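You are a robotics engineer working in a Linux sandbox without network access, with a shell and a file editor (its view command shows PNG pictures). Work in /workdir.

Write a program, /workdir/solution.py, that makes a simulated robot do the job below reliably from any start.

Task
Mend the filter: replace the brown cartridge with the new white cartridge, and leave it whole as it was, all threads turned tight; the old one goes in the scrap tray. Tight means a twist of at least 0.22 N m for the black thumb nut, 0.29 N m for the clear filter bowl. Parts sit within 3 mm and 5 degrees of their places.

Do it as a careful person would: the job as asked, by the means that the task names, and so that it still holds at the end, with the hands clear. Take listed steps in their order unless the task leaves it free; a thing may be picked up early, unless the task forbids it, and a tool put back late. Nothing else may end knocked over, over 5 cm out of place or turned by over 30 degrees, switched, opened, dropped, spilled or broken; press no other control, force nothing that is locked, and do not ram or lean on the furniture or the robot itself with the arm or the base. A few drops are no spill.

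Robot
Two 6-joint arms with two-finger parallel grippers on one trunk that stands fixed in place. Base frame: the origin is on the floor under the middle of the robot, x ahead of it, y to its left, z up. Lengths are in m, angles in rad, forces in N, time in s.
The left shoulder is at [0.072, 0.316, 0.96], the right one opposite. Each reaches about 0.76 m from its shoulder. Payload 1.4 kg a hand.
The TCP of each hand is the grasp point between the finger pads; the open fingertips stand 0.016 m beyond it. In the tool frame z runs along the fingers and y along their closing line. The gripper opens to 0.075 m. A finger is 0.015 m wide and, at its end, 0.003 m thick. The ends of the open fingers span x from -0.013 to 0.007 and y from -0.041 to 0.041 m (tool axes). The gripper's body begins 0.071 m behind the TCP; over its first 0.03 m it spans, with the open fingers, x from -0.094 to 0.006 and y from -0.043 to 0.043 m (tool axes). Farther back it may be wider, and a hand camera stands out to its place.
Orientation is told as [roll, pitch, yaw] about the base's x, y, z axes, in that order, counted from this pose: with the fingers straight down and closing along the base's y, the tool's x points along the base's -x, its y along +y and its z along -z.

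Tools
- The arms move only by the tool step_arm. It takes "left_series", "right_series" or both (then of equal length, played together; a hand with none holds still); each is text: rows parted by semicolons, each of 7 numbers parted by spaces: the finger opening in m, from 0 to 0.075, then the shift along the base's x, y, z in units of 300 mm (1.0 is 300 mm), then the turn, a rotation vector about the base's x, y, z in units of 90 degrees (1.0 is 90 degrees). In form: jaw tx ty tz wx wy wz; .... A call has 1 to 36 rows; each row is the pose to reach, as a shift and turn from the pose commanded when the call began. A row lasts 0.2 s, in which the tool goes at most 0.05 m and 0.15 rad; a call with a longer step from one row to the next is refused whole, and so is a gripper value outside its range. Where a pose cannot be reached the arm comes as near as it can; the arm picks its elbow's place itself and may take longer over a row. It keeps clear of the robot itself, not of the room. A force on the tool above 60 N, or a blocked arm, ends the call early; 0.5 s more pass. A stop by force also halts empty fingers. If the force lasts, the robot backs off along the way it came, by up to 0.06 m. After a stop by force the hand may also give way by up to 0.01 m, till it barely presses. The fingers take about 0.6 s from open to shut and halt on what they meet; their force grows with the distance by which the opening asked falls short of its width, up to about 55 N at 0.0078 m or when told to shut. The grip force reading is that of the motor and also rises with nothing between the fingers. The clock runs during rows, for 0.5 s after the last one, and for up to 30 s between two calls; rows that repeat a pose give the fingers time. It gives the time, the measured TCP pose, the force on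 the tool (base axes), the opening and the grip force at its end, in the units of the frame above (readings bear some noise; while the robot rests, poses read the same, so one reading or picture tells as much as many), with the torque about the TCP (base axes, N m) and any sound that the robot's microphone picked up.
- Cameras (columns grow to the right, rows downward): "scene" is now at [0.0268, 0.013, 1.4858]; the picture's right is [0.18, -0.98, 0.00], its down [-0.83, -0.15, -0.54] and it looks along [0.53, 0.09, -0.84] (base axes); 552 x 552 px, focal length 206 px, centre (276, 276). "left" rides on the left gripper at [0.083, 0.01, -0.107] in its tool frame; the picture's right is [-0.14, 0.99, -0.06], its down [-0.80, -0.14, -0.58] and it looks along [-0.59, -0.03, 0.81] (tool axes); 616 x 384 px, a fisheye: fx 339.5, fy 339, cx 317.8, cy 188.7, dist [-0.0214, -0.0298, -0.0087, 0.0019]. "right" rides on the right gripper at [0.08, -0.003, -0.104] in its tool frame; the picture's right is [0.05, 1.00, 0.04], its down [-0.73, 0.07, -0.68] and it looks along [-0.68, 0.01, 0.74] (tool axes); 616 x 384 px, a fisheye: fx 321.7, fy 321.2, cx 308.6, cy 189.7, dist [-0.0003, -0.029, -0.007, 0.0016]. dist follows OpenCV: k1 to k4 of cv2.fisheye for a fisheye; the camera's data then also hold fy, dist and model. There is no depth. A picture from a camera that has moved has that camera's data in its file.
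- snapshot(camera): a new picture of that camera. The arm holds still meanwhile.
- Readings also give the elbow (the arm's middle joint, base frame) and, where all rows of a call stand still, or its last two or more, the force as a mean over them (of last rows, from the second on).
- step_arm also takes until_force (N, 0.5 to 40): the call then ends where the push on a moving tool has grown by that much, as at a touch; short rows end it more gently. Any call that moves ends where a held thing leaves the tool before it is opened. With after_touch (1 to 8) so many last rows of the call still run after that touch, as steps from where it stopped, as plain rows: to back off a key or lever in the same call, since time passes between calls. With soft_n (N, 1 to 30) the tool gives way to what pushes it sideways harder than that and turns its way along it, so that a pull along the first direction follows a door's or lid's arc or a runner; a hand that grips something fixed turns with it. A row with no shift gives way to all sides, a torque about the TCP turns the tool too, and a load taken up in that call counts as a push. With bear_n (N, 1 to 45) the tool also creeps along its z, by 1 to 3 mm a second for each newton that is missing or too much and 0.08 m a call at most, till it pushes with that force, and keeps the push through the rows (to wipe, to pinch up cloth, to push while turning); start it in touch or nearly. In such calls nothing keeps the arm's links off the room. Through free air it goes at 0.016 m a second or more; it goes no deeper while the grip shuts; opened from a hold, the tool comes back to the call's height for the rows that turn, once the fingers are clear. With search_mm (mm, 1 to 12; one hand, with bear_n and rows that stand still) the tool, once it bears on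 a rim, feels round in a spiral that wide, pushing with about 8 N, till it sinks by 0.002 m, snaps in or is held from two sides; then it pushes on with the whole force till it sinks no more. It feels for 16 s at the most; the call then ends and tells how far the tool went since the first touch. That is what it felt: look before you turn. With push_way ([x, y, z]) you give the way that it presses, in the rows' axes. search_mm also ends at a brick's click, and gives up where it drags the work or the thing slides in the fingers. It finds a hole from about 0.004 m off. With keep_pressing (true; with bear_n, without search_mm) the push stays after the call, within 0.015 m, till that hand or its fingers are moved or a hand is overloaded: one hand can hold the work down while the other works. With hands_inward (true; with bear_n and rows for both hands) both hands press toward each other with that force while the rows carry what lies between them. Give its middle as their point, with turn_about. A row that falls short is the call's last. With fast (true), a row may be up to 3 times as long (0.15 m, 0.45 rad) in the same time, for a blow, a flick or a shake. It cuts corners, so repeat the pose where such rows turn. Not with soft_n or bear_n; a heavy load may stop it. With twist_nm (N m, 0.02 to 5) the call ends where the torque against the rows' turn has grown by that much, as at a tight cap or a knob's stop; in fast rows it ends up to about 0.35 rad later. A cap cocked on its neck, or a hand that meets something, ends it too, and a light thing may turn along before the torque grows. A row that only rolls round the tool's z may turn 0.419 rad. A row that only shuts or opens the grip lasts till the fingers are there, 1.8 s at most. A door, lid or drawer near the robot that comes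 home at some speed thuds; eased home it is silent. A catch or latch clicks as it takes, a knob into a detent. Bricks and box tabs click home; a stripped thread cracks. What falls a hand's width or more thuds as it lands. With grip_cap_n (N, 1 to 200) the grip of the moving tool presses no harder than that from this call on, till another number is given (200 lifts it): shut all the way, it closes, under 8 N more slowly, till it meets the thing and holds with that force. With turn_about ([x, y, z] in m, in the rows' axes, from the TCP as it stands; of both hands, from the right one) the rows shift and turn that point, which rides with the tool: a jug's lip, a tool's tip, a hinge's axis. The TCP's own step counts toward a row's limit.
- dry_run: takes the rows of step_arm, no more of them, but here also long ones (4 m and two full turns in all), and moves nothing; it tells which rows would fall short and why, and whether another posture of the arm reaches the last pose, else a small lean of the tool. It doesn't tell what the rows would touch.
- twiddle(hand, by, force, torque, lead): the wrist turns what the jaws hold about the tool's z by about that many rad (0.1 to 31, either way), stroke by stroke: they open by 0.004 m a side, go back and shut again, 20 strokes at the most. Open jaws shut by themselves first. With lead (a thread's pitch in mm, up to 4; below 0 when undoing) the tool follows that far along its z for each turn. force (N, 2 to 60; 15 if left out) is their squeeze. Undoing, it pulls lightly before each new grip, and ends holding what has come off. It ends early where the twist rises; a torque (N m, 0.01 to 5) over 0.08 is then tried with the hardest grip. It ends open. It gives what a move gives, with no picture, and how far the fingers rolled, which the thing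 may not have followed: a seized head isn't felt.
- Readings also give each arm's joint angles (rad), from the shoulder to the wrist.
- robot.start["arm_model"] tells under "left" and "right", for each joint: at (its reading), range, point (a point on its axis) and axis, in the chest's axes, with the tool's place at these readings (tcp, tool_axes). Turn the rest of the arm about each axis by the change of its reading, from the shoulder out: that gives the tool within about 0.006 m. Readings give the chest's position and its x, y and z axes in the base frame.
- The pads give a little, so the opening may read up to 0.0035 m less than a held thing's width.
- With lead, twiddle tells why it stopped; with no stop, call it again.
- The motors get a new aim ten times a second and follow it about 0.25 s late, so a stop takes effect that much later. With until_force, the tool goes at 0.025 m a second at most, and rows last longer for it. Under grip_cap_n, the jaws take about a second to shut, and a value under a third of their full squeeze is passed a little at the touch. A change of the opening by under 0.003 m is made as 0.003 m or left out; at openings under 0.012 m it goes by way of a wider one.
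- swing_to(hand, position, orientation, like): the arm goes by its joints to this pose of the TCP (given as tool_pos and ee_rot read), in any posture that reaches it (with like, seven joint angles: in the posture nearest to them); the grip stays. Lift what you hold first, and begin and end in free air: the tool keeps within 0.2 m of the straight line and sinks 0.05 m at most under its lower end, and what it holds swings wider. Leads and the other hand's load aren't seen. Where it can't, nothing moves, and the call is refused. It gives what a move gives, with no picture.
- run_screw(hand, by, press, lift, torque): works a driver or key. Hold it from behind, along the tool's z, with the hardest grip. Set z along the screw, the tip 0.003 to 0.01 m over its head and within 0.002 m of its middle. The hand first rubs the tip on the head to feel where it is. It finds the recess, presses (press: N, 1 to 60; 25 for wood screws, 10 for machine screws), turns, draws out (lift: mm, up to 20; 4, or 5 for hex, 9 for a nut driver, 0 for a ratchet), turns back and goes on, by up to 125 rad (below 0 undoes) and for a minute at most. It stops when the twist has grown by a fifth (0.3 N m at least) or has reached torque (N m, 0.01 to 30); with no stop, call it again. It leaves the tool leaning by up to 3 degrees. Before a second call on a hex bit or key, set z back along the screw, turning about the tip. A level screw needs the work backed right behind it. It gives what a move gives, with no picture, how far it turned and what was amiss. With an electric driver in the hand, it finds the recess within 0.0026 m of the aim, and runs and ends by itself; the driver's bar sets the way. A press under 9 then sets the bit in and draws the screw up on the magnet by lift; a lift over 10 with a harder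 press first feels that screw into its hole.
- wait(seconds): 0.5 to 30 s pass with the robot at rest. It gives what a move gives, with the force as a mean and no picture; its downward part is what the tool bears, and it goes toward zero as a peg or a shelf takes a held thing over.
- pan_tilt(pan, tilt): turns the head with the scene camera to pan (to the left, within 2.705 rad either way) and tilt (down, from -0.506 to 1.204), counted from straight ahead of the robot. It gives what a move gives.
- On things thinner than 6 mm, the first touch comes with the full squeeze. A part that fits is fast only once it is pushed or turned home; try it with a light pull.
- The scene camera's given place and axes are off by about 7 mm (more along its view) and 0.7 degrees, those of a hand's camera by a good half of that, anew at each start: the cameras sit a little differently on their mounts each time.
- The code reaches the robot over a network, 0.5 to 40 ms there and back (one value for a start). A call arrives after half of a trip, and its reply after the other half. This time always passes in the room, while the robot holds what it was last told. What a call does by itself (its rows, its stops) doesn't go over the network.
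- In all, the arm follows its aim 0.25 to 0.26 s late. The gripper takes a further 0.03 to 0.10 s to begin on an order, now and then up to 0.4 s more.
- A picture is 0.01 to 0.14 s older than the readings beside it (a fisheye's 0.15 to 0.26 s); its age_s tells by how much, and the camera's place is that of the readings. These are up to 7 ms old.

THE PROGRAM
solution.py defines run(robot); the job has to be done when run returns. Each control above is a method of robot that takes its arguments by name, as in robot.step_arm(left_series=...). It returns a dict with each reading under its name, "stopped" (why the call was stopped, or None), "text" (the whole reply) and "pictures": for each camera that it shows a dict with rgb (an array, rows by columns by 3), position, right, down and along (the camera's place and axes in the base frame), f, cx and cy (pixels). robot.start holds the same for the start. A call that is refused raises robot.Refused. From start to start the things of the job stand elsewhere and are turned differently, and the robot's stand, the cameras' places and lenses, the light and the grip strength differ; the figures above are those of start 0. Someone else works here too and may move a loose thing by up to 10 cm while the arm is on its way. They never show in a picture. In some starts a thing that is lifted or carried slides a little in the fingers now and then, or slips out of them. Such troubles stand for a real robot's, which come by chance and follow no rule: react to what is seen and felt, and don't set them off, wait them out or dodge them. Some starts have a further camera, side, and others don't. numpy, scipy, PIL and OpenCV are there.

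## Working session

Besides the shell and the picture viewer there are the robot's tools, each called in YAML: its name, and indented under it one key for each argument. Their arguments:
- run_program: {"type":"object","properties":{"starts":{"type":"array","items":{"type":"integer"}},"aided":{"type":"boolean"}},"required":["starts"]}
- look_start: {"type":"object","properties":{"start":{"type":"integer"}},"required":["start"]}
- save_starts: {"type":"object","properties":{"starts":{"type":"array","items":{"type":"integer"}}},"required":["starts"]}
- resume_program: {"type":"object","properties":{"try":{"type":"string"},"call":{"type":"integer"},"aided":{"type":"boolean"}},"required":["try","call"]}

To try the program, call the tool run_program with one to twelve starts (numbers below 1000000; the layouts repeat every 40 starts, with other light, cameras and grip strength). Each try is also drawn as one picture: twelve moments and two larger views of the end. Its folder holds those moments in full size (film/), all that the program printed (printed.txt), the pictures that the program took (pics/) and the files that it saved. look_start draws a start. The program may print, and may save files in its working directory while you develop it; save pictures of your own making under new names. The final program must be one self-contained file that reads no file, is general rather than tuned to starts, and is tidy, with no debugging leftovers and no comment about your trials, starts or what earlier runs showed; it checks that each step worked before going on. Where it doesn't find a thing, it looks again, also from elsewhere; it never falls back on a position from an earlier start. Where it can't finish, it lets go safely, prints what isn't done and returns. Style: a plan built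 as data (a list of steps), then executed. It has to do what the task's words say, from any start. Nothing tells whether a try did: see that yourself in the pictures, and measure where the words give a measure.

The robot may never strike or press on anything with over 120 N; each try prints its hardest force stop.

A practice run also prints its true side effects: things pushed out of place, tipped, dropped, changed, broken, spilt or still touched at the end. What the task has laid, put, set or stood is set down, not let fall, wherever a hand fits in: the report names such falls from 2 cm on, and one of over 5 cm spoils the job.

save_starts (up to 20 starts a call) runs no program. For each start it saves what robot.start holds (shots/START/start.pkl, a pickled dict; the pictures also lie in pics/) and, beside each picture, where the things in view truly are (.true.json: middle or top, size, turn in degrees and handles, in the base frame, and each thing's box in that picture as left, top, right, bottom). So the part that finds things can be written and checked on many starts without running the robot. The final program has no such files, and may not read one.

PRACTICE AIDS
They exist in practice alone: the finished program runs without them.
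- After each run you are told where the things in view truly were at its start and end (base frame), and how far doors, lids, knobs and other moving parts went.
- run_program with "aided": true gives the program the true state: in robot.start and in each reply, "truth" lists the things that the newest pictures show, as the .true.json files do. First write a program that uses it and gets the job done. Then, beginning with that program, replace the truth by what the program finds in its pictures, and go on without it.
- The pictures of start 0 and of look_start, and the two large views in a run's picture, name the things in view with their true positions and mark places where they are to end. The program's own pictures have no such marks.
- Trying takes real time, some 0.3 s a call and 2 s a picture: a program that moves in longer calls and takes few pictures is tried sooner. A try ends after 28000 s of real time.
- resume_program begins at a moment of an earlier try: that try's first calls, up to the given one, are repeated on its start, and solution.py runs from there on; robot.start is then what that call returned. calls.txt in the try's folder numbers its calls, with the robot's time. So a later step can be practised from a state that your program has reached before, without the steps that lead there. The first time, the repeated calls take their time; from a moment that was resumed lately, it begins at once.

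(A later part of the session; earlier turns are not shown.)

```bash
cd /workdir && cat src/c_belief.py src/d_sight.py
```

```text
# --------------------------------------------------------------------------
# What is known of the arms and the parts: one Kalman filter over all of it
# --------------------------------------------------------------------------

# How a real arm may differ from its readings: a first guess and its spread.
ARM_ERRORS = {
    "zero": (0.0, [0.015, 0.02, 0.025, 0.04, 0.03, 0.04]),
    "sag": (0.0, [1e-6, 0.002, 0.003, 0.02, 0.02, 1e-6]),
    "backlash": ([0.002, 0.0, 0.0, 0.002, 0.002, 0.004], 0.002),
    "wrist": (0.0, [0.002] * 3 + [0.015] * 3),
    "mount": (0.0, [0.0025, 0.0025, 0.0055, 0.004, 0.004, 0.004]),
    "play": (0.0, [0.0015, 0.0015, 0.002, 0.003, 0.002, 0.003]),
}

Posture = namedtuple("Posture", "joints sense gap")  # sense: the way that each joint last moved


def seat(six):
    """A part's pose from its shift, its lean about x and y, and its yaw."""
    return frame(turn([six[3], six[4], 0]) @ turn(UP * six[5]), six[:3])


def unseat(pose):
    axis = np.cross(UP, pose[:3, 2])
    lean = unit(axis) * np.arctan2(norm(axis), pose[2, 2])
    return np.r_[pose[:3, 3], lean[:2], heading(turn(-lean) @ pose[:3, 0])]


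class Belief:
    """Each part hangs on a parent: the table, another part or a hand."""

    def __init__(self, chains):
        self.chains = chains
        self.postures, self.mounts, self.slots = {}, {}, {}
        self.parents = {name: "table" for name in SHAPES if name != "ports"}
        sizes = {"table": 1, "size": 1, "home": 6, **{name: 6 for name in self.parents},
                 **{(side, error): 6 for side in chains for error in ARM_ERRORS}}
        for (key, size), end in zip(sizes.items(), np.cumsum(list(sizes.values()))):
            self.slots[key] = np.arange(end - size, end)
        self.mean, self.cov = np.zeros(end), np.zeros((end, end))
        self.reset("table", 0.74, 0.01)
        self.reset("size", 1.0, 0.03)
        for side in chains:
            for error, (mean, spread) in ARM_ERRORS.items():
                self.reset((side, error), mean, spread)

    def get(self, key, state=None):
        return (self.mean if state is None else state)[self.slots[key]]

    @property
    def table(self):
        return self.get("table")[0]

    @property
    def size(self):
        return self.get("size")[0]

    def reset(self, key, mean, spread, which=slice(None)):
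        slot = self.slots[key][which]
        self.mean[slot] = mean
        self.cov[slot, :] = self.cov[:, slot] = 0
        self.cov[slot, slot] = np.square(spread)

    def loosen(self, key, spread):
        self.cov[self.slots[key], self.slots[key]] += np.square(spread)

    def put(self, name, parent, mean, spread):
        self.parents[name] = parent
        self.reset(name, mean, spread)

    def adopt(self, fit):
        self.mean, self.cov = fit.mean.copy(), fit.cov.copy()

    def moved(self, side, posture):
        """Take new readings; the play that was seen at the last ones fades with the way."""
        if side in self.postures:
            way = np.abs(posture.joints - self.postures[side].joints)
            turned = np.abs(posture.sense - self.postures[side].sense)
            kept = np.exp(-0.01 - way / 0.6 - way.max() / 2 - 0.15 * turned)
            slot = self.slots[side, "play"]
            self.mean[slot] *= kept
            self.cov[slot, :] *= kept[:, None]
            self.cov[:, slot] *= kept
            self.loosen((side, "play"), ARM_ERRORS["play"][1] * np.sqrt(1 - kept ** 2))
        self.postures[side] = posture

    def tool(self, side, state=None, joints=None, sense=None):
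        """Where a tool truly is at its readings, or would be at others."""
        chain = self.chains[side]
        joints = self.postures[side].joints if joints is None else joints
        sense = self.postures[side].sense if sense is None else sense
        zero, sag, backlash, wrist, _, play = (self.get((side, error), state) for error in ARM_ERRORS)
        true = joints + zero + sag * chain.weight_torques(joints) - backlash * sense + play
        return chain.forward(true) @ nudge(wrist)

    def camera(self, side, state=None):
        return self.tool(side, state) @ self.mount(side, state)

    def mount(self, side, state=None):
        return self.mounts[side] @ nudge(self.get((side, "mount"), state))

    def pose(self, name, state=None):
        """The pose of a part, or of the frame that a parent gives to its parts."""
        if name == "table":
            return frame(EYE, UP * self.get("table", state))
        if name in self.chains:
            return self.tool(name, state) @ frame(FINGERS_DOWN)
        name = "head" if name == "ports" else name
        parent, six = self.parents[name], self.get(name, state)
        if parent in self.parents:
            six[:3] *= self.get("size", state)
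        return self.pose(parent, state) @ seat(six)

    def point(self, name, height=0.0):
        """The point on a part's axis at a nominal height over its foot."""
        return apply(self.pose(name), UP * height * self.size)

    def middle(self, name):
        return self.point(name, length(name) / 2)

    def borne_by(self, parent):
        """All the parts that hang on a parent, also by way of others."""
        children = [name for name in SHAPES if self.parents.get(name, "head") == parent]
        return [name for child in children for name in (child, *self.borne_by(child))]

    def lineage(self, name):
        """The slots on which a pose depends."""
        if name in self.chains:
            return {(name, error) for error in ARM_ERRORS}
        name = "head" if name == "ports" else name
        return {"table"} if name == "table" else {name, "size"} | self.lineage(self.parents[name])

    def slope(self, function, keys, state):
        """A function's value and its derivative by the state."""
        value = function(state)
        slope = np.zeros(value.shape + state.shape)
        for index in np.concatenate([self.slots[key] for key in keys]):
            near = state.copy()
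            near[index] += 1e-6
            slope[..., index] = (function(near) - value) / 1e-6
        return value, slope

    def hang(self, name, parent):
        """Give a part a new parent, leaving it where it is."""
        def relative(state):
            return unseat(inverse(self.pose(parent, state)) @ self.pose(name, state))

        value, slope = self.slope(relative, self.lineage(name) | self.lineage(parent), self.mean)
        change = np.eye(len(self.mean))
        change[self.slots[name]] = slope
        self.mean[self.slots[name]], self.parents[name] = value, parent
        self.cov = change @ self.cov @ change.T

    def mark_home(self):
        """Keep where the filter stands, so that it shares in all that is learnt later."""
        change = np.eye(len(self.mean))
        change[self.slots["home"]] = change[self.slots["head"]]
        self.mean, self.cov = change @ self.mean, change @ self.cov @ change.T

    @property
    def home(self):
        return self.pose("table") @ seat(self.get("home"))

    def posterior(self, state, slopes, errors, weights):
        """Mean and covariance, given measurements that were linearised at state."""
        weighted = slopes.T * weights
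        cov = np.linalg.solve(np.eye(len(state)) + self.cov @ weighted @ slopes, self.cov)
        return self.mean + cov @ weighted @ (errors + slopes @ (state - self.mean)), (cov + cov.T) / 2

    def measure(self, function, keys, measured, spread):
        value, slope = self.slope(function, keys, self.mean)
        weights = np.ones(len(value)) / np.square(spread)
        self.mean, self.cov = self.posterior(self.mean, slope, measured - value, weights)


# --------------------------------------------------------------------------
# Fitting the shapes' edges to a hand camera's picture
# --------------------------------------------------------------------------

BLUENESS = np.array([-0.6, -0.4, 1.0], np.float32)
DARKNESS = np.array([-0.35, -0.45, -0.2], np.float32)
ANY, BLUER, DARKER = range(3)  # what changes across an edge, along its normal

Fit = namedtuple("Fit", "score mean cov count")


def edge_response(kind, across, along):
    """How much the tone's gradients across and along an edge look like its kind, 0 to 1."""
    if kind == ANY:
        strength = norm(across) - norm(along)
    else:
        channel = BLUENESS if kind == BLUER else DARKNESS
        strength = (2.5 if kind == BLUER else 1.5) * (across @ channel - np.abs(along @ channel))
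    strength = np.maximum(strength, 0) ** 2
    return strength / (strength + 0.05 ** 2)


class Outline:
    """The edges that the camera should see, as a function of the belief's state."""

    def __init__(self, belief, picture, side, names, state):
        self.picture, self.state = picture, state
        gap = belief.postures[side].gap

        def placed(at, which=names):
            if not which:
                return inverse(belief.mount(side, at))[None]
            back, size = inverse(belief.camera(side, at)), frame(EYE * belief.get("size", at))
            return np.array([back @ belief.pose(name, at) @ size for name in which])

        keys = belief.lineage(side).union(*map(belief.lineage, names)) if names else [(side, "mount")]
        poses, slopes = belief.slope(placed, keys, state)
        parts = dict(zip(SHAPES, placed(state, SHAPES)))
        edges = part_edges(names, parts, picture.focal[0]) if names else finger_edges(gap)
        points = np.c_[edges.points, np.ones(len(edges.points))]
        seen = np.einsum("nij,nj->ni", poses[edges.owner, :3], points)
        tangents = np.einsum("nij,nj->ni", poses[edges.owner, :3, :3], edges.tangents)
        pixels = picture.pixels(seen)
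        run = picture.pixels(seen + 1e-3 * tangents) - pixels
        normals = unit(run)[:, ::-1] * [1, -1]
        keep = picture.shows(pixels) & (seen[:, 2] > 0.02)
        ahead, behind = pixels + 1.5 * normals, pixels - 1.5 * normals
        if names:
            hidden = hand_mask(picture, inverse(belief.mount(side, state)), gap, 3) | (picture.covered > 0)
            keep &= sample(hidden.astype(np.float32), pixels[None])[0] < 0.5
            ahead, behind = (cast(parts, picture.rays(at))[1] for at in (ahead, behind))
            blue = (ahead == BLUE) * 1 - (behind == BLUE)
            dark = np.isin(ahead, (BLACK, BROWN)) * 1 - np.isin(behind, (BLACK, BROWN))
            worth = np.where(ahead == behind, 0.4, 1.0)
        else:
            hidden = hand_mask(picture, poses[0], gap, 0)
            inside = cv2.GaussianBlur(hidden.astype(np.float32), (0, 0), 2)
            dark = np.sign(sample(inside, ahead[None]) - sample(inside, behind[None]))[0]
            blue, worth, hidden = 0 * dark, np.abs(dark), hidden & False
        normals *= np.where(np.where(blue != 0, blue, dark) < 0, -1, 1)[:, None]
        worth = worth * np.minimum(1, norm(run) * norm(seen) / (1e-3 * picture.focal[0]))
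        self.hidden, self.owner = hidden, edges.owner[keep]
        self.kinds = np.where(blue != 0, BLUER, np.where(dark != 0, DARKER, ANY))[keep]
        self.seen, self.normals, self.worth = seen[keep], normals[keep], worth[keep]
        self.motion = np.einsum("nijs,nj->nis", slopes[self.owner, :3], points[keep])
        lens = np.stack([picture.pixels(self.seen + 1e-5 * axis) - pixels[keep] for axis in EYE], -1) / 1e-5
        self.flow = lens @ self.motion

    def pixels(self, state):
        return self.picture.pixels(self.seen + self.motion @ (state - self.state))

    def shifts(self, reach, count):
        """The best few shifts of the whole outline over the picture."""
        pixels = self.pixels(self.state).round().astype(int)
        low, high = np.maximum(pixels.min(0) - reach, 0), pixels.max(0) + reach + 1
        window = np.s_[low[1]:high[1], low[0]:high[0]]
        down, right = np.gradient(cv2.GaussianBlur(self.picture.tone[window], (0, 0), 0.8), axis=(0, 1))
        octants = np.round(heading(self.normals.T) * 8 / np.pi).astype(int) % np.where(self.kinds == ANY, 8, 16)
        total = np.zeros((2 * reach + 1, 2 * reach + 1), np.float32)
        for kind, octant in set(zip(self.kinds, octants)):
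            cos, sin = np.float32([np.cos(octant * np.pi / 8), np.sin(octant * np.pi / 8)])
            response = edge_response(kind, cos * right + sin * down, cos * down - sin * right)
            response[self.hidden[window]] = 0.15
            response = np.pad(cv2.dilate(response, np.ones((3, 3))), reach, constant_values=0.15)
            for i in np.flatnonzero((self.kinds == kind) & (octants == octant)):
                x, y = pixels[i] - low
                total += response[y:y + 2 * reach + 1, x:x + 2 * reach + 1] * self.worth[i] * (1 + (kind != ANY))
        total = cv2.GaussianBlur(total, (0, 0), 1.0)
        peaks = np.argwhere(total == cv2.dilate(total, np.ones((9, 9))))
        return peaks[np.argsort(-total[tuple(peaks.T)])[:count], ::-1] - reach

    def match(self, state, slack):
        """How far each edge lies from the picture's, in pixels, and how well that one suits it."""
        steps = np.arange(-2.5 * slack - 2, 2.5 * slack + 2.1, 0.5)
        lines = self.pixels(state)[:, None] + steps[:, None] * self.normals[:, None]
        aside = (self.normals[:, ::-1] * [1, -1])[:, None]
        before, middle, after = (sample(self.picture.tone, lines + k * aside) for k in (-1, 0, 1))
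        tone = (before + middle + after) / 3
        across, along = 2 * np.gradient(tone, axis=1), (after - before) / 2
        suits = np.zeros(across.shape[:2])
        for kind in (ANY, BLUER, DARKER):
            suits[self.kinds == kind] = edge_response(kind, across[self.kinds == kind], along[self.kinds == kind])
        contrast = cv2.GaussianBlur(norm(across * np.exp(tone)), (5, 1), 1.0)
        rise, fall = contrast[:, 1:-1] - contrast[:, :-2], contrast[:, 1:-1] - contrast[:, 2:]
        appeal = suits[:, 1:-1] * contrast[:, 1:-1] ** 0.3 * ((rise >= 0) & (fall > 0))
        rows, best = np.arange(len(appeal)), (appeal * np.exp(-0.5 * (steps[1:-1] / (1.5 * slack)) ** 2)).argmax(1)
        rise, fall = rise[rows, best], fall[rows, best]
        errors = steps[best + 1] + 0.25 * np.clip((rise - fall) / (rise + fall + 1e-9), -1, 1)
        return errors, suits[rows, best + 1] * (appeal[rows, best] > 0)

    def refine(self, belief, state, slacks):
        slopes = np.einsum("ni,nis->ns", self.normals, self.flow)
        for slack in slacks:
            errors, suits = self.match(state, slack)
            trust = self.worth * suits / (1 + (errors / slack) ** 2) ** 2
            state, cov = belief.posterior(state, slopes, errors, trust / max(slack, 1.5) ** 2)
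        score = (self.worth * suits * np.exp(-0.5 * errors ** 2)).sum() / self.worth.sum()
        return Fit(score, state, cov, self.worth.sum())


def fit_outline(belief, picture, side, names, tries=3):
    """The belief that explains the picture best; without names, the fingers are fitted."""
    outline = Outline(belief, picture, side, names, belief.mean)
    best = Fit(0.0, belief.mean, belief.cov, outline.worth.sum())
    if best.count < 10:
        return best
    flow = outline.flow.mean(0)
    doubt = np.sqrt(np.linalg.eigvalsh(flow @ belief.cov @ flow.T).max())
    for shift in outline.shifts(int(np.clip(4 * doubt, 5, 220)), tries):
        state = belief.posterior(belief.mean, flow, shift, np.ones(2))[0]
        for slacks in ((3, 3, 2, 2, 1.5), (1.5, 1, 1, 0.8, 0.8)):
            near = Outline(belief, picture, side, names, state)
            if near.worth.sum() < max(10, 0.4 * outline.worth.sum()):
                break
            fit = near.refine(belief, state, slacks)
            state = fit.mean
        else:
            best = max(best, fit, key=lambda each: each.score)
    return best
```

```bash
cd /workdir && cat src/e_arm.py src/f_bench.py
```

```text
# --------------------------------------------------------------------------
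# Moving the soft arms
# --------------------------------------------------------------------------

TRAIL = np.array([0.0055, 0.018, 0.014, 0.010, 0.011, 0.0115])  # friction keeps a joint so far behind its aim
STIFFNESS = np.array([80.0, 80.0, 80.0, 10.0, 10.0, 10.0])
NEGLIGIBLE = np.array([0.0015, 0.0015, 0.002, 0.002, 0.003, 0.005])
SLUGGISH = np.array([0.0, 0.0, 0.0, 0.5, 0.5, 0.5])  # the wrist follows later, by so much of a row
MOST_ROWS = 36
ROW_UNITS = np.repeat([0.3, np.pi / 2], 3)
NO_LOAD = np.zeros(6)
PULL = np.r_[UP, 0, 0, 0]  # a load of one newton upward


class Arm:
    """One arm: its readings, what it was last told, and the aims that take it along a path."""

    def __init__(self, start, side, belief):
        self.side, self.belief, self.chain = side, belief, belief.chains[side]
        self.joints = np.array(start[f"{side}_joint angles"])[JOINTS]
        self.sense, self.bias, self.trail = np.zeros(6), np.zeros(6), TRAIL.copy()
        self.read(start)
        self.aim, self.jaw = self.joints, self.gap
        self.burden, self.pictures = NO_LOAD, 0
        belief.mounts[side] = inverse(self.chain.forward(self.joints)) @ Picture(start["pictures"][side]).pose

    def read(self, reply):
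        rotation = Rotation.from_euler("xyz", reply[f"{self.side}_ee_rot"]).as_matrix() @ FINGERS_DOWN
        joints = np.array(reply[f"{self.side}_joint angles"])[JOINTS]
        weights = np.repeat([4.0, 1.0], 3)  # of the pose's readings against the joints'
        error = weights * offset(self.chain.forward(joints), frame(rotation, reply[f"{self.side}_tool_pos"]))
        slope = weights[:, None] * self.chain.jacobian(joints)
        self.pass_through(joints + np.linalg.solve(slope.T @ slope + np.eye(6), slope.T @ error))
        self.gap = float(np.clip(reply[f"{self.side}_finger_gap"], 0, OPEN))
        self.belief.moved(self.side, Posture(self.joints, self.sense, self.gap))

    def pass_through(self, joints):
        self.sense = np.clip(self.sense + (joints - self.joints) / 0.003, -1, 1)
        self.joints = joints

    @property
    def pose(self):
        return self.belief.tool(self.side)

    @property
    def part(self):
        """The part in this hand, or None."""
        return next(iter(self.belief.borne_by(self.side)), None)

    @property
    def tip(self):
        """The foot of that part, or else the TCP, in the tool's axes."""
        return apply(inverse(self.pose), self.belief.point(self.part)) if self.part else np.zeros(3)

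    def solve(self, pose, near=None):
        """The readings at which the tool would truly be at a pose, or None."""
        joints = self.chain.solve(pose, near)
        for _ in range(2):
            if joints is not None:
                sense = np.clip(self.sense + (joints - self.joints) / 0.003, -1, 1)
                error = inverse(self.belief.tool(self.side, None, joints, sense)) @ self.chain.forward(joints)
                joints = self.chain.solve(pose @ error, joints)
        return joints

    def stretch_to(self, pose, near=None):
        """The same, with the tool tipped outward about its tip where the arm is at the end of its reach."""
        tip = apply(pose, self.tip)
        for angle in np.arange(0, 0.16, 0.015):
            joints = self.solve(spun(pose, tip, angle, unit(np.cross(tip - self.chain.base, UP))), near)
            if joints is not None and joints[3] < self.chain.high[3] - 0.04:
                return joints
        raise Trouble(f"the {self.side} hand cannot reach {np.round(tip, 3)}")

    def path(self, poses):
        path = [self.joints]
        for pose in poses:
            path.append(self.stretch_to(pose, path[-1]))
        return path[1:]

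    def give(self, joints, load):
        """How far the joints give while the tool exerts a force and a torque."""
        return self.chain.jacobian(joints).T @ load / STIFFNESS

    def aims(self, path, load=NO_LOAD):
        """Aims that lead the joints along a path, against their friction and a load."""
        aims, at = [], self.joints
        for joints, following in zip(path, path[1:] + path[-1:]):
            driven = np.abs(joints - at) > NEGLIGIBLE
            lead = self.bias + driven * np.sign(joints - at) * self.trail + SLUGGISH * (following - joints)
            aims.append(joints + lead + self.give(joints, load + self.burden))
            at = np.where(driven, joints, at)
        return aims

    def learn(self, sense):
        """Take from a move through free air how far the joints trail, and what a load adds."""
        surprise = self.aim - self.joints - self.bias - sense * self.trail - self.give(self.joints, self.burden)
        if self.burden.any():
            per_newton = self.give(self.joints, PULL) * np.abs(sense)
            more = 0.7 * surprise @ per_newton / (per_newton @ per_newton + 1e-5)
            self.burden = PULL * np.clip(self.burden[2] + more, 2, 14)
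            surprise = surprise - more * per_newton
        surprise = np.clip(surprise, -0.01, 0.01) * np.abs(sense)
        self.bias += 0.25 * surprise
        self.trail = np.clip(self.trail + 0.15 * surprise * sense, 0.4 * TRAIL, 1.8 * TRAIL)


class Rig:
    """The robot with both arms; every reply updates their readings."""

    def __init__(self, robot):
        self.robot = robot
        self.belief = Belief({side: Chain(robot.start, side) for side in ("left", "right")})
        self.left, self.right = (Arm(robot.start, side, self.belief) for side in ("left", "right"))
        self.reply = robot.start
        self.bench = self.station = None
        self.lost, self.overviews = {"head", "new"}, 0

    def other(self, arm):
        return self.right if arm is self.left else self.left

    def call(self, control, **arguments):
        try:
            self.reply = getattr(self.robot, control)(**arguments)
        except self.robot.Refused as refusal:
            raise Trouble(f"{control} was refused: {refusal}") from refusal
        self.left.read(self.reply)
        self.right.read(self.reply)
        return self.reply

    def play(self, arm, aims, jaws=None, **options):
        """Give an arm its aims and finger openings, cut into rows that are short enough."""
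        aims = np.clip(aims, arm.chain.low + 0.01, arm.chain.high - 0.01)
        poses, rows = [arm.chain.forward(aim) for aim in (arm.aim, *aims)], []
        for start, end, jaw in zip(poses, poses[1:], jaws or [arm.jaw] * len(aims)):
            way = offset(start, end) / (3 if options.get("fast") else 1)
            count = int(max(norm(way[:3]) / 0.048, norm(way[3:]) / 0.147)) + 1
            rows += [(jaw, between(start, end, (k + 1) / count)) for k in range(count)]
        arm.jaw = rows[-1][0]
        self.send(arm, poses[0], rows, options)
        arm.aim = aims[-1]

    def send(self, arm, start, rows, options, second_chance=True):
        series = ";".join(" ".join(f"{value:.6f}" for value in (jaw, *offset(start, pose) / ROW_UNITS))
                          for jaw, pose in rows[:MOST_ROWS])
        reply = self.call("step_arm", **{f"{arm.side}_series": series}, **options)
        short = re.search(r"out of reach.*?row (\d+)", reply["text"])
        if reply["stopped"]:
            arm.aim = arm.joints
            raise Trouble(reply["stopped"])
        if short:
            self.halt(arm)
            if not second_chance:
                raise Trouble(f"the {arm.side} arm has fallen short")
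            self.send(arm, arm.chain.forward(arm.aim), rows[int(short[1]) - 1:], options, False)
        elif rows[MOST_ROWS:]:
            self.send(arm, rows[MOST_ROWS - 1][1], rows[MOST_ROWS:], options)

    def halt(self, arm):
        """Tell an arm to be where it is, so that its aim is known again."""
        position, orientation, like = (self.reply[f"{arm.side}_{reading}"]
                                       for reading in ("tool_pos", "ee_rot", "joint angles"))
        arm.aim = arm.joints
        self.call("swing_to", hand=arm.side, position=position, orientation=orientation, like=like)

    def follow(self, arm, path, load=NO_LOAD, rest=0):
        """Take an arm along a path of joint readings; tell which way each joint was driven last."""
        aims = arm.aims(path, load)
        for joints in path[:-1]:
            arm.pass_through(joints)
        self.play(arm, aims + aims[-1:] * rest)
        return np.round((aims[-1] - path[-1] - arm.bias - arm.give(path[-1], load + arm.burden)) / arm.trail)

    def glide(self, arm, pose, stride=0.03, load=NO_LOAD, rest=0):
        """Take a tool straight to a pose, so far in each row."""
        start = arm.pose
        way = offset(start, pose)
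        count = int(max(norm(way[:3]) / stride, norm(way[3:]) / 0.12)) + 1
        return self.follow(arm, arm.path([between(start, pose, (k + 1) / count) for k in range(count)]), load, rest)

    def reach(self, arm, pose, within=0.004, stride=0.03):
        """Go through free air to a pose, come to rest, and correct what friction has left."""
        for count in range(6):
            arm.learn(self.glide(arm, pose, stride, rest=3))
            miss = norm((apply(pose, arm.tip) - apply(arm.pose, arm.tip)) * [1, 1, 0.4])
            if miss < within + 0.00015 * count:
                return
            if count > 1 and miss > within + 0.007:
                raise Trouble(f"something is in the {arm.side} hand's way")

    def relax(self, arm, load=NO_LOAD):
        """Have an arm that touches something exert no more than a load."""
        self.follow(arm, [arm.joints], load)

    def set_jaw(self, arm, gap, force=200):
        self.play(arm, [arm.aim], [min(gap, OPEN)], grip_cap_n=force)


# --------------------------------------------------------------------------
# The table as seen from above
# --------------------------------------------------------------------------

CELL = 0.004
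GRID = np.dstack(np.meshgrid(np.arange(-0.1, 0.9, CELL), np.arange(-0.86, 0.86, CELL)))
TRAY_RIM, TRAY_FLOOR, MAT_TOP, LEAFLET_HEIGHT = 0.025, 0.004, 0.009, 0.29


def cells(points):
    return (np.asarray(points)[..., :2] - GRID[0, 0]) / CELL


def look_up(field, points):
    return sample(field, cells(np.atleast_2d(points))[None])[0]


def disc(radius):
    return cv2.getStructuringElement(cv2.MORPH_ELLIPSE, (2 * round(radius / CELL) + 1,) * 2)


def blurred(field, radius):
    return cv2.filter2D(field.astype(np.float32), -1, disc(radius) / disc(radius).sum())


def distance_to(mask):
    """Each cell's distance from the mask, below zero within it."""
    outside, inside = (cv2.distanceTransform(np.uint8(each), cv2.DIST_L2, 5) for each in (~mask, mask))
    return (outside - inside) * CELL


def patches(mask, radius):
    """The parts of a mask that are wider than a disc, the largest first."""
    count, labels = cv2.connectedComponents(cv2.morphologyEx(np.uint8(mask), cv2.MORPH_OPEN, disc(radius)))
    return sorted((labels == label for label in range(1, count)), key=np.sum, reverse=True)


def hull(masks):
    filled = np.zeros(GRID.shape[:2], np.uint8)
    if masks:
        cv2.fillConvexPoly(filled, cv2.convexHull(cv2.findNonZero(np.uint8(np.any(masks, 0)))), 1)
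    return filled > 0


def peaks(field, least, count):
    """The places of a field's highest tops."""
    tops = (field == cv2.dilate(field, disc(0.025))) & (field > least)
    return list(GRID[tops][np.argsort(-field[tops])[:count]])


class TopView:
    """A picture's colours, laid out on a level; red and blue are told against green."""

    def __init__(self, picture, height):
        points = np.dstack([GRID, np.full(GRID.shape[:2], height)])
        pixels = picture.pixels(apply(inverse(picture.pose), points))
        tone = np.log(cv2.GaussianBlur(sample(picture.rgb, pixels), (0, 0), 0.8) + 8)
        self.red, self.blue, self.light = tone[..., 0] - tone[..., 1], tone[..., 2] - tone[..., 1], tone.mean(2)
        eye = picture.pose[:3, 3]
        at_plate = eye + (points - eye) * max(0.0, eye[2] - PLATE[2]) / (eye[2] - height)
        self.plate = (at_plate[..., 0] < PLATE[0] + 0.01) & (np.abs(at_plate[..., 1]) < PLATE[1] + 0.01)
        self.shown = picture.shows(pixels, 1) & (sample(picture.covered, pixels) == 0)

    def scrap_tray(self):
        """The cells of the red tray."""
        redness = np.where(self.shown, self.red + 0.6 * self.blue, 0)
        smooth = blurred(redness, 0.05)
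        away = norm(GRID - peaks(smooth, -np.inf, 1)[0])
        around = np.percentile(redness[(away > 0.13) & (away < 0.17)], 80)
        found = hull(patches((redness > (smooth.max() + around) / 2) & (away < 0.15), 0.004)[:1])
        if smooth.max() < around + 0.12 or not 0.008 < found.sum() * CELL ** 2 < 0.04:
            raise Trouble("the scrap tray is not to be seen")
        return found


def filter_places(picture, height, likely):
    """Where a dark column with a blue top and a blue collar stands on something brass."""
    foot, collar, waist, cap = (TopView(picture, height + up) for up in (0.01, 0.04, 0.055, 0.095))
    darkness = blurred(waist.light, 0.1) - (blurred(waist.light, 0.012) + blurred(cap.light, 0.02)) / 2
    blue = np.minimum(blurred(cap.blue, 0.016), cv2.dilate(blurred(collar.blue, 0.008), disc(0.028)))
    contrast = np.minimum(blue - blurred(foot.blue, 0.1), blue - cv2.erode(foot.blue, disc(0.05)) - 0.3)
    return peaks(np.float32(np.maximum(darkness, 0) * contrast * likely * cap.shown), 0.04, 3)


def cap_places(picture, height, likely):
    """Where something as blue and as wide as a cartridge's cap is at a height."""
    view = TopView(picture, height)
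    blueness = blurred(view.blue - view.red, 0.012)
    standing_out = cv2.morphologyEx(blueness, cv2.MORPH_TOPHAT, disc(0.04))
    return peaks(np.where((standing_out > 0.1) & likely & view.shown, blueness + standing_out, -9), -8, 3)


def nut_places(picture, height, likely):
    """Where something small and black is."""
    view = TopView(picture, height)
    darkness = cv2.morphologyEx(blurred(view.light + view.red, 0.008), cv2.MORPH_BLACKHAT, disc(0.024))
    return peaks(darkness * (likely & view.shown), 0.25, 3)


class Bench:
    """Where the table is bare, and how far each place is from the trays, the leaflet and the walls."""

    def __init__(self, picture, height):
        view = TopView(picture, height)
        from_tray, open_view = distance_to(view.scrap_tray()), view.shown & ~view.plate
        tint = np.dstack([view.red, view.blue])
        tint -= np.median(tint[view.plate & view.shown & (np.abs(GRID[..., 1]) < 0.25)], 0)
        warmth = tint[..., 0] - tint[..., 1]
        beside_tray = (np.abs(from_tray - 0.04) < 0.025) & (warmth > 0.3) & open_view
        if beside_tray.sum() < 100:
            raise Trouble("the table is not to be seen")
        wood_tint, wood_light = np.median(tint[beside_tray], 0), np.median(view.light[beside_tray])
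        likeness = (tint @ [1, 1j]) / (wood_tint @ [1, 1j])
        woody = (likeness.real > 0.62) & (np.abs(np.angle(likeness)) < 0.4) & (view.light > wood_light - 0.9)
        woody &= open_view
        along, depth = self.table_axes(view.light, woody, open_view, from_tray)
        wood = np.any([piece for piece in patches(woody & (depth > 0) & (from_tray > 0), 0.008)
                       if piece.sum() * CELL ** 2 > 0.008], 0)
        self.top = hull([wood])
        self.from_walls = np.float32(np.minimum(along - along[wood].min(), along[wood].max() - along))

        self.filter_places = filter_places(
            picture, height, open_view & (distance_to(self.top) < -0.02) & (blurred(wood, 0.1) > 0.25))
        if not self.filter_places:
            raise Trouble("the filter is not to be seen")
        eye, place = picture.pose[:3, 3], self.filter_places[0]
        tip = eye[:2] + (place - eye[:2]) * (eye[2] - height) / (eye[2] - height - 0.13)
        behind_filter = hull([norm(GRID - place) < 0.085, norm(GRID - tip) < 0.055])

        other = open_view & (depth > 0) & (self.from_walls > 0.02) & ~woody & ~behind_filter & (from_tray > 0.01)
        self.mat = hull(patches(other & (warmth < 0) & self.top, 0.012)[:1])
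        self.from_mat = distance_to(self.mat) - 0.01
        self.from_leaflet = distance_to(hull(patches(other & (self.from_mat > 0.005) & self.top, 0.012)[:1]))
        self.from_edges = -distance_to((wood | (behind_filter & self.top)) & ~view.plate)
        self.tray = np.full(2, np.inf)
        self.lay_tray(picture, height)

    @staticmethod
    def table_axes(light, woody, open_view, from_tray):
        """Each cell's place along the wood's grain, and how far it lies behind the front edge."""
        by_y, by_x = np.gradient(light)
        grain = np.angle(((by_x + 1j * by_y) ** 2)[distance_to(woody) < -0.02].sum()) / 2
        nearer = cells(GRID - 3 * CELL * level(grain)[:2])
        drop = woody * np.clip(light - sample(np.where(open_view, light, 9), nearer) - 0.25, 0, 0.3)
        edges = []
        for angle in grain + np.linspace(-0.1, 0.1, 21):
            rows = np.round((GRID @ level(angle)[:2] + 1) / CELL).astype(int)
            strength = np.bincount(rows.ravel(), drop.ravel())[:rows[from_tray < 0].min() + 3]
            edges.append((strength.max(), angle, strength.argmax() * CELL - 1))
        _, angle, edge = max(edges)
        return GRID @ level(angle + np.pi / 2)[:2], GRID @ level(angle)[:2] - edge + CELL

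    def floor(self, place):
        """How high over the table a thing stands at a place."""
        if look_up(self.from_tray, place) < 0:
            return TRAY_FLOOR
        return MAT_TOP if look_up(self.from_mat, place) < -0.005 else 0.0

    def lay_tray(self, picture, height):
        """Take the tray's place from a picture; a small shift is the cameras' error, and so holds for all."""
        tray = TopView(picture, height + TRAY_RIM / 2).scrap_tray()
        shift = GRID[tray].mean(0) - self.tray
        if norm(shift) < 0.04:
            for field in (self.from_walls, self.from_edges, self.from_mat, self.from_leaflet):
                field[:] = sample(field, cells(GRID - shift))
        self.tray, self.from_tray = GRID[tray].mean(0), distance_to(tray)
        self.bare = np.min([self.from_edges, self.from_tray, self.from_mat, self.from_leaflet], 0)
```

```bash
cd /workdir && cat src/g_room.py src/h_plan.py
```

```text
# --------------------------------------------------------------------------
# Keeping clear of things
# --------------------------------------------------------------------------

# Spheres (x, y, z, radius) that fill a finger, the rest of a hand, and the parts.
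FINGER_SPHERES = np.array([[0.0, 0.002, 0.01, 0.007], [-0.003, 0.004, -0.01, 0.009], [-0.02, 0.004, -0.012, 0.009],
                           *([x, 0.008, -0.032, 0.012] for x in (-0.005, -0.037)),
                           *([x, 0.012, -0.057, 0.015] for x in (-0.008, -0.035, -0.062, -0.09))])
HAND_SPHERES = np.array([*([x, y, -0.08, 0.019] for x in (-0.01, -0.044, -0.078) for y in (-0.027, 0.0, 0.027)),
                         *([-0.044, 0.0, z, 0.033] for z in (-0.115, -0.145, -0.175)),
                         [0.02, 0.0, -0.124, 0.014], [0.055, 0.0, -0.124, 0.014]])
CAMERA_SPHERE = [[0.0, 0.0, -0.013, 0.021]]
CARTRIDGE_SPHERES = [[0, 0, 0.016, 0.022], [0, 0, 0.044, 0.023]]
PART_SPHERES = {
    "head": [*([x, y, 0.016, 0.018] for x in (-0.015, 0.015) for y in (-0.02, 0.02)),
             [0, 0, 0.08, 0.008], [0, 0, 0.106, 0.008]],
    "ports": [[side * x, 0, 0.0165, radius] for side in (1, -1) for x, radius in ((0.041, 0.018), (0.057, 0.014))],
    "old": CARTRIDGE_SPHERES,
    "new": CARTRIDGE_SPHERES,
    "nut": [[0, 0, 0.009, 0.015]],
    "bowl": [[0, 0, z, 0.032] for z in (0.022, 0.047, 0.073)],
}
ROOMY = 0.025  # a clearance that needs no thought
STRAIGHT_ELBOW = 0.38
PARKED = np.array([0.0, -0.7, 1.7, 0.57, 1.57, 0.0])  # high up, out of the scene camera's view of the table


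def placed_spheres(pose, spheres):
    spheres = np.reshape(spheres, (-1, 4))
    return np.c_[apply(pose, spheres[:, :3]), spheres[:, 3]]


def part_spheres(belief, name):
    return placed_spheres(belief.pose(name), PART_SPHERES[name])


def arm_spheres(arm, joints, gap, held=()):
    """Those of the hand, then two for the wrist and six each for the forearm and the upper arm."""
    _, points, axes = arm.chain.links(joints)
    tool = arm.belief.tool(arm.side, None, joints)
    fingers = [(FINGER_SPHERES + [0, gap / 2, 0, 0]) * [1, side, 1, 1] for side in (1, -1)]
    hand = np.vstack([*fingers, HAND_SPHERES, placed_spheres(arm.belief.mounts[arm.side], CAMERA_SPHERE), *held])
    wrist = apply(tool, [-0.044, 0, -0.166])
    elbow = points[2] + 0.05 * np.cross(unit(points[3] - points[2]), axes[2])
    outward = unit(axes[4] * (axes[4] @ (points[4] - points[5])))
    links = [(wrist + 0.055 * outward, wrist + 0.085 * outward, 2), (points[3], elbow, 6), (points[2], points[1], 6)]
    return np.vstack([placed_spheres(tool, hand)] + [np.linspace([*a, 0.04], [*b, 0.04], n) for a, b, n in links])


def bulk(arm):
    return arm_spheres(arm, arm.joints, arm.gap)


def gap_between(spheres, others):
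    return (norm(spheres[:, None, :3] - others[:, :3]) - spheres[:, 3:] - others[:, 3]).min()


def cover(picture, spheres):
    """Mark in a picture what some spheres hide."""
    spheres = placed_spheres(inverse(picture.pose), spheres)
    around = np.vstack([EYE, -EYE, unit(np.mgrid[-1:2:2, -1:2:2, -1:2:2].reshape(3, -1).T)])
    for *centre, radius in spheres[spheres[:, 2] > 2 * spheres[:, 3]]:
        pixels = picture.pixels(centre + around * (radius + 0.03 * centre[2]))
        cv2.fillConvexPoly(picture.covered, cv2.convexHull(pixels.astype(np.int32)), 1)


class Obstacles:
    """All that one arm, with what it holds, has to keep clear of."""

    def __init__(self, rig, arm, ignore=()):
        belief, other = rig.belief, rig.other(arm)
        self.arm, self.bench, self.table = arm, rig.bench, belief.table
        self.bodies = [] if other in ignore else [bulk(other)]
        self.held = []
        for name in SHAPES:
            if name in belief.borne_by(arm.side):
                self.held.append(placed_spheres(inverse(arm.pose), part_spheres(belief, name)))
            elif name not in ignore:
                self.bodies.append(part_spheres(belief, name))

    def clearances(self, joints, gap):
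        """The arm's distance from each obstacle."""
        spheres, upper_arm = np.split(arm_spheres(self.arm, joints, gap, self.held), [-6])
        x, y, z, radius = spheres.T
        height = z - self.table
        blocks = [(-1, height),
                  (look_up(self.bench.from_tray, spheres) - 0.01, height - TRAY_RIM),
                  (look_up(self.bench.from_mat, spheres), height - MAT_TOP),
                  (look_up(self.bench.from_leaflet, spheres) + 0.25 * height - 0.01, height - LEAFLET_HEIGHT),
                  (look_up(self.bench.from_walls, spheres) - 0.07, -1),
                  (np.maximum(x - PLATE[0], np.abs(y) - PLATE[1]), z - PLATE[2] - 0.005)]
        return np.array([(np.maximum(beside, above) - radius).min() for beside, above in blocks]
                        + [gap_between(spheres, body) for body in self.bodies] + [gap_between(spheres[:-8], upper_arm)])

    def strain(self, poses, gap):
        """How near some tool poses come to the joints' limits and to obstacles; 1 and more is too near."""
        worst, joints = 0.0, None
        for pose in poses:
            joints = self.arm.solve(pose, joints)
            if joints is None:
                return np.inf
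            spare = np.r_[joints - self.arm.chain.low, self.arm.chain.high - joints, joints[2] - STRAIGHT_ELBOW]
            nearness = np.r_[1.2 - spare / 0.25, 1 - self.clearances(joints, gap)[1:] / ROOMY]
            worst = max(worst, norm(np.maximum(nearness, 0)) + 0.02 * joints[5] ** 2)
        return worst

    def route(self, goal):
        """Joint readings from where the arm is to a goal, lifted over what stands between."""
        arm, stride = self.arm, 0.07 if self.held else 0.12
        needed = np.minimum(ROOMY, np.minimum(*(self.clearances(end, arm.gap) for end in (arm.joints, goal))))
        routes = []
        for lift in (0.0, 0.02, 0.05, 0.09, 0.14, 0.22):
            floor = min(arm.chain.forward(end)[2, 3] for end in (arm.joints, goal)) + lift
            corners = [arm.joints, self.raised(arm.joints, floor), self.raised(goal, floor), goal]
            path = [joints for a, b in zip(corners, corners[1:])
                    for joints in np.linspace(a, b, int(np.ceil(np.abs(b - a).max() / stride)) + 1)[1:]] or [goal]
            lack = max((needed - self.clearances(joints, arm.gap)).max() for joints in path)
            if lack < 0.003:
                return path
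            routes.append((lack, path))
        lack, path = min(routes, key=lambda route: route[0])
        if lack > ROOMY - 0.005:
            raise Trouble(f"the {arm.side} arm finds no free way")
        return path

    def raised(self, joints, height):
        """The posture lifted to a height, with the tool tipped outward as far as it has to be."""
        pose, _, axes = self.arm.chain.links(joints)
        for pitch in np.arange(0, 1.2, 0.15) if height > pose[2, 3] else ():
            higher = self.arm.chain.solve(frame(turn(-pitch * axes[1]) @ pose[:3, :3], [*pose[:2, 3], height]), joints)
            if higher is not None and higher[2] > STRAIGHT_ELBOW:
                return higher
        return joints


def travel(rig, arm, pose):
    """Take a tool to a pose by a way that is clear, and come to rest."""
    arm.learn(rig.follow(arm, Obstacles(rig, arm).route(arm.stretch_to(pose)), rest=3))


def is_parked(arm):
    return np.abs(arm.joints - PARKED).max() < 0.1


def park(rig, arm):
    if not is_parked(arm):
        rig.follow(arm, Obstacles(rig, arm).route(PARKED))


# --------------------------------------------------------------------------
# Choosing grips and places
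# --------------------------------------------------------------------------

# height: of the TCP over the part's foot; beyond: how far past the TCP the fingers hold it
Grip = namedtuple("Grip", "height width opening force beyond", defaults=(0.0,))
GRIPS = {
    "head": Grip(0.105, 0.0548, OPEN, 40),  # the whole filter, by its bowl
    "bowl": Grip(0.078, 0.0548, 0.072, 35),
    "nut": Grip(0.019, 0.0266, 0.044, 35, 0.01),
    "old": Grip(0.048, 0.0378, 0.062, 20),
    "new": Grip(0.046, 0.0378, 0.062, 20),
}
# length: from tight to free; squeeze: how far the fingers are told inside the part while it only has to run
Thread = namedtuple("Thread", "pitch length squeeze torque")
THREADS = {"nut": Thread(0.00125, 0.0078, 0.002, 0.52), "bowl": Thread(0.003, 0.009, 0.0009, 0.65)}
GRIP_LINE = np.array([-0.003, 0.0, 0.0])  # the middle of the pads, from the TCP
SEATS = {"bowl": 0.0334, "nut": 0.1027, "old": 0.0446, "new": 0.0446}  # over the head's foot
PORT_OPENING = 0.036
ROD_TIP = 0.1137
NUT_TOP = 0.118
YAWS = np.linspace(-1.8, 1.8, 13)  # of a hand, from its arm's bearing


def grip_pose(point, yaw, pitch=0.0):
    axes = pointing(yaw, pitch)
    return frame(axes, point - axes @ GRIP_LINE)


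def backed(pose, distance):
    return shifted(pose, -distance * pose[:3, 2])


def hand_on(belief, name, pose, yaw, pitch=0.0):
    """The grip on a part that has a pose, with the fingertips clear of the table."""
    grip = GRIPS[name]
    point = apply(pose, UP * (grip.height - grip.beyond) * belief.size)
    point[2] = max(point[2], belief.table + 0.0185 + 0.005 * abs(pitch) - grip.beyond)
    return backed(grip_pose(point, yaw, pitch), grip.beyond)


def resting(belief, name, rotation, spot):
    """The pose of a part that is turned any way and touches the ground under its middle."""
    rise, radius = abs(rotation[2, 2]), max(solid.radius for solid in SHAPES[name])
    height = length(name) / 2 * rise + radius * norm(rotation[:2, 2])
    return frame(rotation, spot + (UP * height - rotation[:, 2] * length(name) / 2) * belief.size)


def nearer_arm(rig, point):
    return min(rig.left, rig.right, key=lambda arm: norm(point[:2] - arm.chain.base[:2]))


def bearing(arm, point):
    return heading(point[:2] - arm.chain.base[:2])


def slant_side(rig, head):
    """The side of the ports on which the right arm stands: 1 for their right, -1 for their left."""
    return np.sign(wrapped(bearing(rig.right, head[:3, 3]) - heading(head[:3, 0])))


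def port_pose(rig, head):
    """The grip on the port along the head's x, leaning away so that the other hand can turn above it."""
    port = head[:3, 0]
    slant = turn(port * np.radians(30) * slant_side(rig, head)) @ UP
    axes = np.array([-port, np.cross(slant, port), -slant]).T @ turn([0, np.radians(20), 0])
    return frame(axes, apply(head, np.array([0.059, 0, 0.0165]) * rig.belief.size) - axes @ [-0.002, 0, 0.009])


def sweep(rig, head):
    """The yaws between which the left hand can turn over the head while the right one holds it."""
    middle = wrapped(heading(head[:3, 0]) + 1.78 * slant_side(rig, head))
    return middle - 0.9, min(middle + 0.9, bearing(rig.left, head[:3, 3]) + 1.8)


def easiest(choices, strain, what, drawback=lambda choice: 0.0):
    """The choice with the least of both drawback and strain; the latter takes long to reckon."""
    least, best = 3.0, None
    for choice in sorted(choices, key=drawback):
        if drawback(choice) < least and (cost := np.hypot(drawback(choice), strain(choice))) < least:
            least, best = cost, choice
    if best is None:
        raise Trouble(f"there is no room for {what}")
    return best


def short_of(wanted, value):
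    return max(0.0, 1 - float(np.min(value)) / wanted)


def free_spots(rig, arm, margin):
    """Places on the bare table that a hand may reach from above."""
    spots = GRID[::3, ::3][rig.bench.bare[::3, ::3] > margin]
    spots = spots[np.abs(norm(spots - arm.chain.base[:2]) - 0.37) < 0.13]
    return np.c_[spots, np.full(len(spots), rig.belief.table)]


def choose_station(rig):
    """Where and how to stand the head so that both hands can work on it."""
    left, right = (Obstacles(rig, arm, [rig.other(arm), *SHAPES]) for arm in (rig.left, rig.right))
    now = rig.belief.point("head")

    def drawback(head):
        spot = head[:3, 3]
        return norm(np.array([2 * short_of(0.11, look_up(rig.bench.from_edges, spot)),
                              short_of(0.1, look_up(rig.bench.bare, spot)),
                              4 * short_of(0.05, look_up(rig.bench.bare, apply(head, [[-0.06, 0, 0], [0.06, 0, 0]]))),
                              3 * short_of(1.8, np.ptp(sweep(rig, head))),
                              max(0, norm(spot[:2] - rig.right.chain.base[:2]) - 0.6) / 0.1,
                              2 * norm(spot - now)]))

    def strain(head):
        spot, hold, (first, last) = head[:3, 3], port_pose(rig, head), sweep(rig, head)
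        turning = [grip_pose(spot + UP * 0.135, yaw) for yaw in np.linspace(first, last - 0.2, 5)]
        return np.hypot(right.strain([hold, backed(hold, 0.06)], 0.036),
                        left.strain(turning + [grip_pose(spot + UP * 0.21, last - 0.2)], OPEN))

    heads = [frame(turn(UP * (bearing(rig.right, spot) + lag)), spot) for spot in free_spots(rig, rig.left, 0.045)
             for lag in (-2.05, -1.8, 1.8, 2.05) if norm(spot[:2] - rig.right.chain.base[:2]) < 0.71]
    return easiest(heads, strain, "working on the filter", drawback)


def choose_parking(rig, arm, name):
    """A place for a loose part: near the head, but out of both hands' way."""
    belief, obstacles = rig.belief, Obstacles(rig, arm, [name])
    head, holder = belief.point("head"), bulk(rig.other(arm))
    others = [belief.middle(other) for other, parent in belief.parents.items() if parent == "table" and other != name]
    obstacles.held = []

    def drawback(spot):
        return norm(np.array([1.5 * short_of(0.15, look_up(rig.bench.from_edges, spot)),
                              short_of(0.07, look_up(rig.bench.bare, spot)),
                              3 * short_of(0.12, norm((others - spot)[:, :2])),
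                              3 * short_of(0.12, norm(holder[:, :2] - spot[:2])),
                              2 * max(0, np.cos(heading(head - spot) - bearing(rig.right, head)) - 0.2),
                              3 * norm(spot - head)]))

    def strain(spot):
        hands = [hand_on(belief, name, frame(EYE, spot), bearing(arm, spot) + yaw) for yaw in (-1.3, 0, 1.3)]
        return min(obstacles.strain([hand, backed(hand, 0.06)], GRIPS[name].opening) for hand in hands)

    return easiest(free_spots(rig, arm, 0.035), strain, f"setting the {TITLES[name]} down", drawback)


def over_head(belief, name, foot):
    return name != "head" and norm((foot - belief.point("head"))[:2]) < 0.02


def lift_needed(belief, name, foot):
    """How far a part with its foot at a point has to rise before it can go sideways."""
    if over_head(belief, name, foot):
        return belief.point("head", NUT_TOP if name == "bowl" else ROD_TIP)[2] + 0.012 - foot[2]
    return 0.018


def choose_grip(rig, arm, name, goal):
    """The yaw and pitch at which to take a part so that it can be brought to a goal as well."""
    belief, grip = rig.belief, GRIPS[name]
    ends = [belief.pose(name), goal]

    @lru_cache(None)
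    def strain_at(end, yaw, pitch):
        foot = ends[end][:3, 3]
        whole = "head" if over_head(belief, name, foot) else name
        hand = hand_on(belief, name, ends[end], bearing(arm, foot) + yaw, pitch)
        poses = [hand, backed(hand, 0.05), shifted(hand, UP * lift_needed(belief, name, foot))]
        return Obstacles(rig, arm, [name, whole, *belief.borne_by(whole)]).strain(poses, grip.opening)

    def strain(choice):
        yaw, pitch = choice
        start, end = (heading(pose[:3, 0]) - bearing(arm, pose[:3, 3]) for pose in ends)
        later = [yaw + wrapped(end - start)] if name == "head" else YAWS
        return np.hypot(strain_at(0, yaw, pitch), min(2.0, *(strain_at(1, each, pitch) for each in later)))

    choices = [(yaw, pitch) for yaw in YAWS for pitch in np.arange(0, 1.0, 0.15)]
    yaw, pitch = easiest(choices, strain, f"taking the {TITLES[name]}",
                         lambda choice: 1.5 * choice[1] + (name in THREADS and choice[1] > 0))
    return bearing(arm, belief.point(name)) + yaw, pitch


def carrying(arm, name, pose, yaw=None):
    """The tool pose that brings a held part to a pose, or to the same turned so that the hand has a yaw."""
    tool = pose @ inverse(arm.belief.pose(name)) @ arm.pose
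    return tool if yaw is None else spun(tool, pose[:3, 3], yaw - yaw_of(tool))


def choose_yaw(rig, arm, name, goal):
    """The hand's yaw for bringing a held part to a goal; only for the head is it not free."""
    belief, foot = rig.belief, goal[:3, 3]
    if name == "head":
        return None
    obstacles = Obstacles(rig, arm, ["head", *belief.borne_by("head")] if over_head(belief, name, foot) else [])

    def strain(yaw):
        hand = carrying(arm, name, goal, yaw)
        return obstacles.strain([shifted(hand, UP * (lift_needed(belief, name, foot) + 0.01)), backed(hand, 0.05)],
                                GRIPS[name].opening)

    def drawback(yaw):
        """A part that is left lying is best taken up again when its top points at the arm."""
        axis = turn(UP * (yaw - yaw_of(carrying(arm, name, goal)))) @ goal[:3, 2]
        return 0.1 * abs(yaw - yaw_of(arm.pose)) + 0.5 * (norm(axis[:2]) + axis @ level(bearing(arm, foot)))

    return easiest(bearing(arm, foot) + YAWS, strain, f"placing the {TITLES[name]}", drawback)
```

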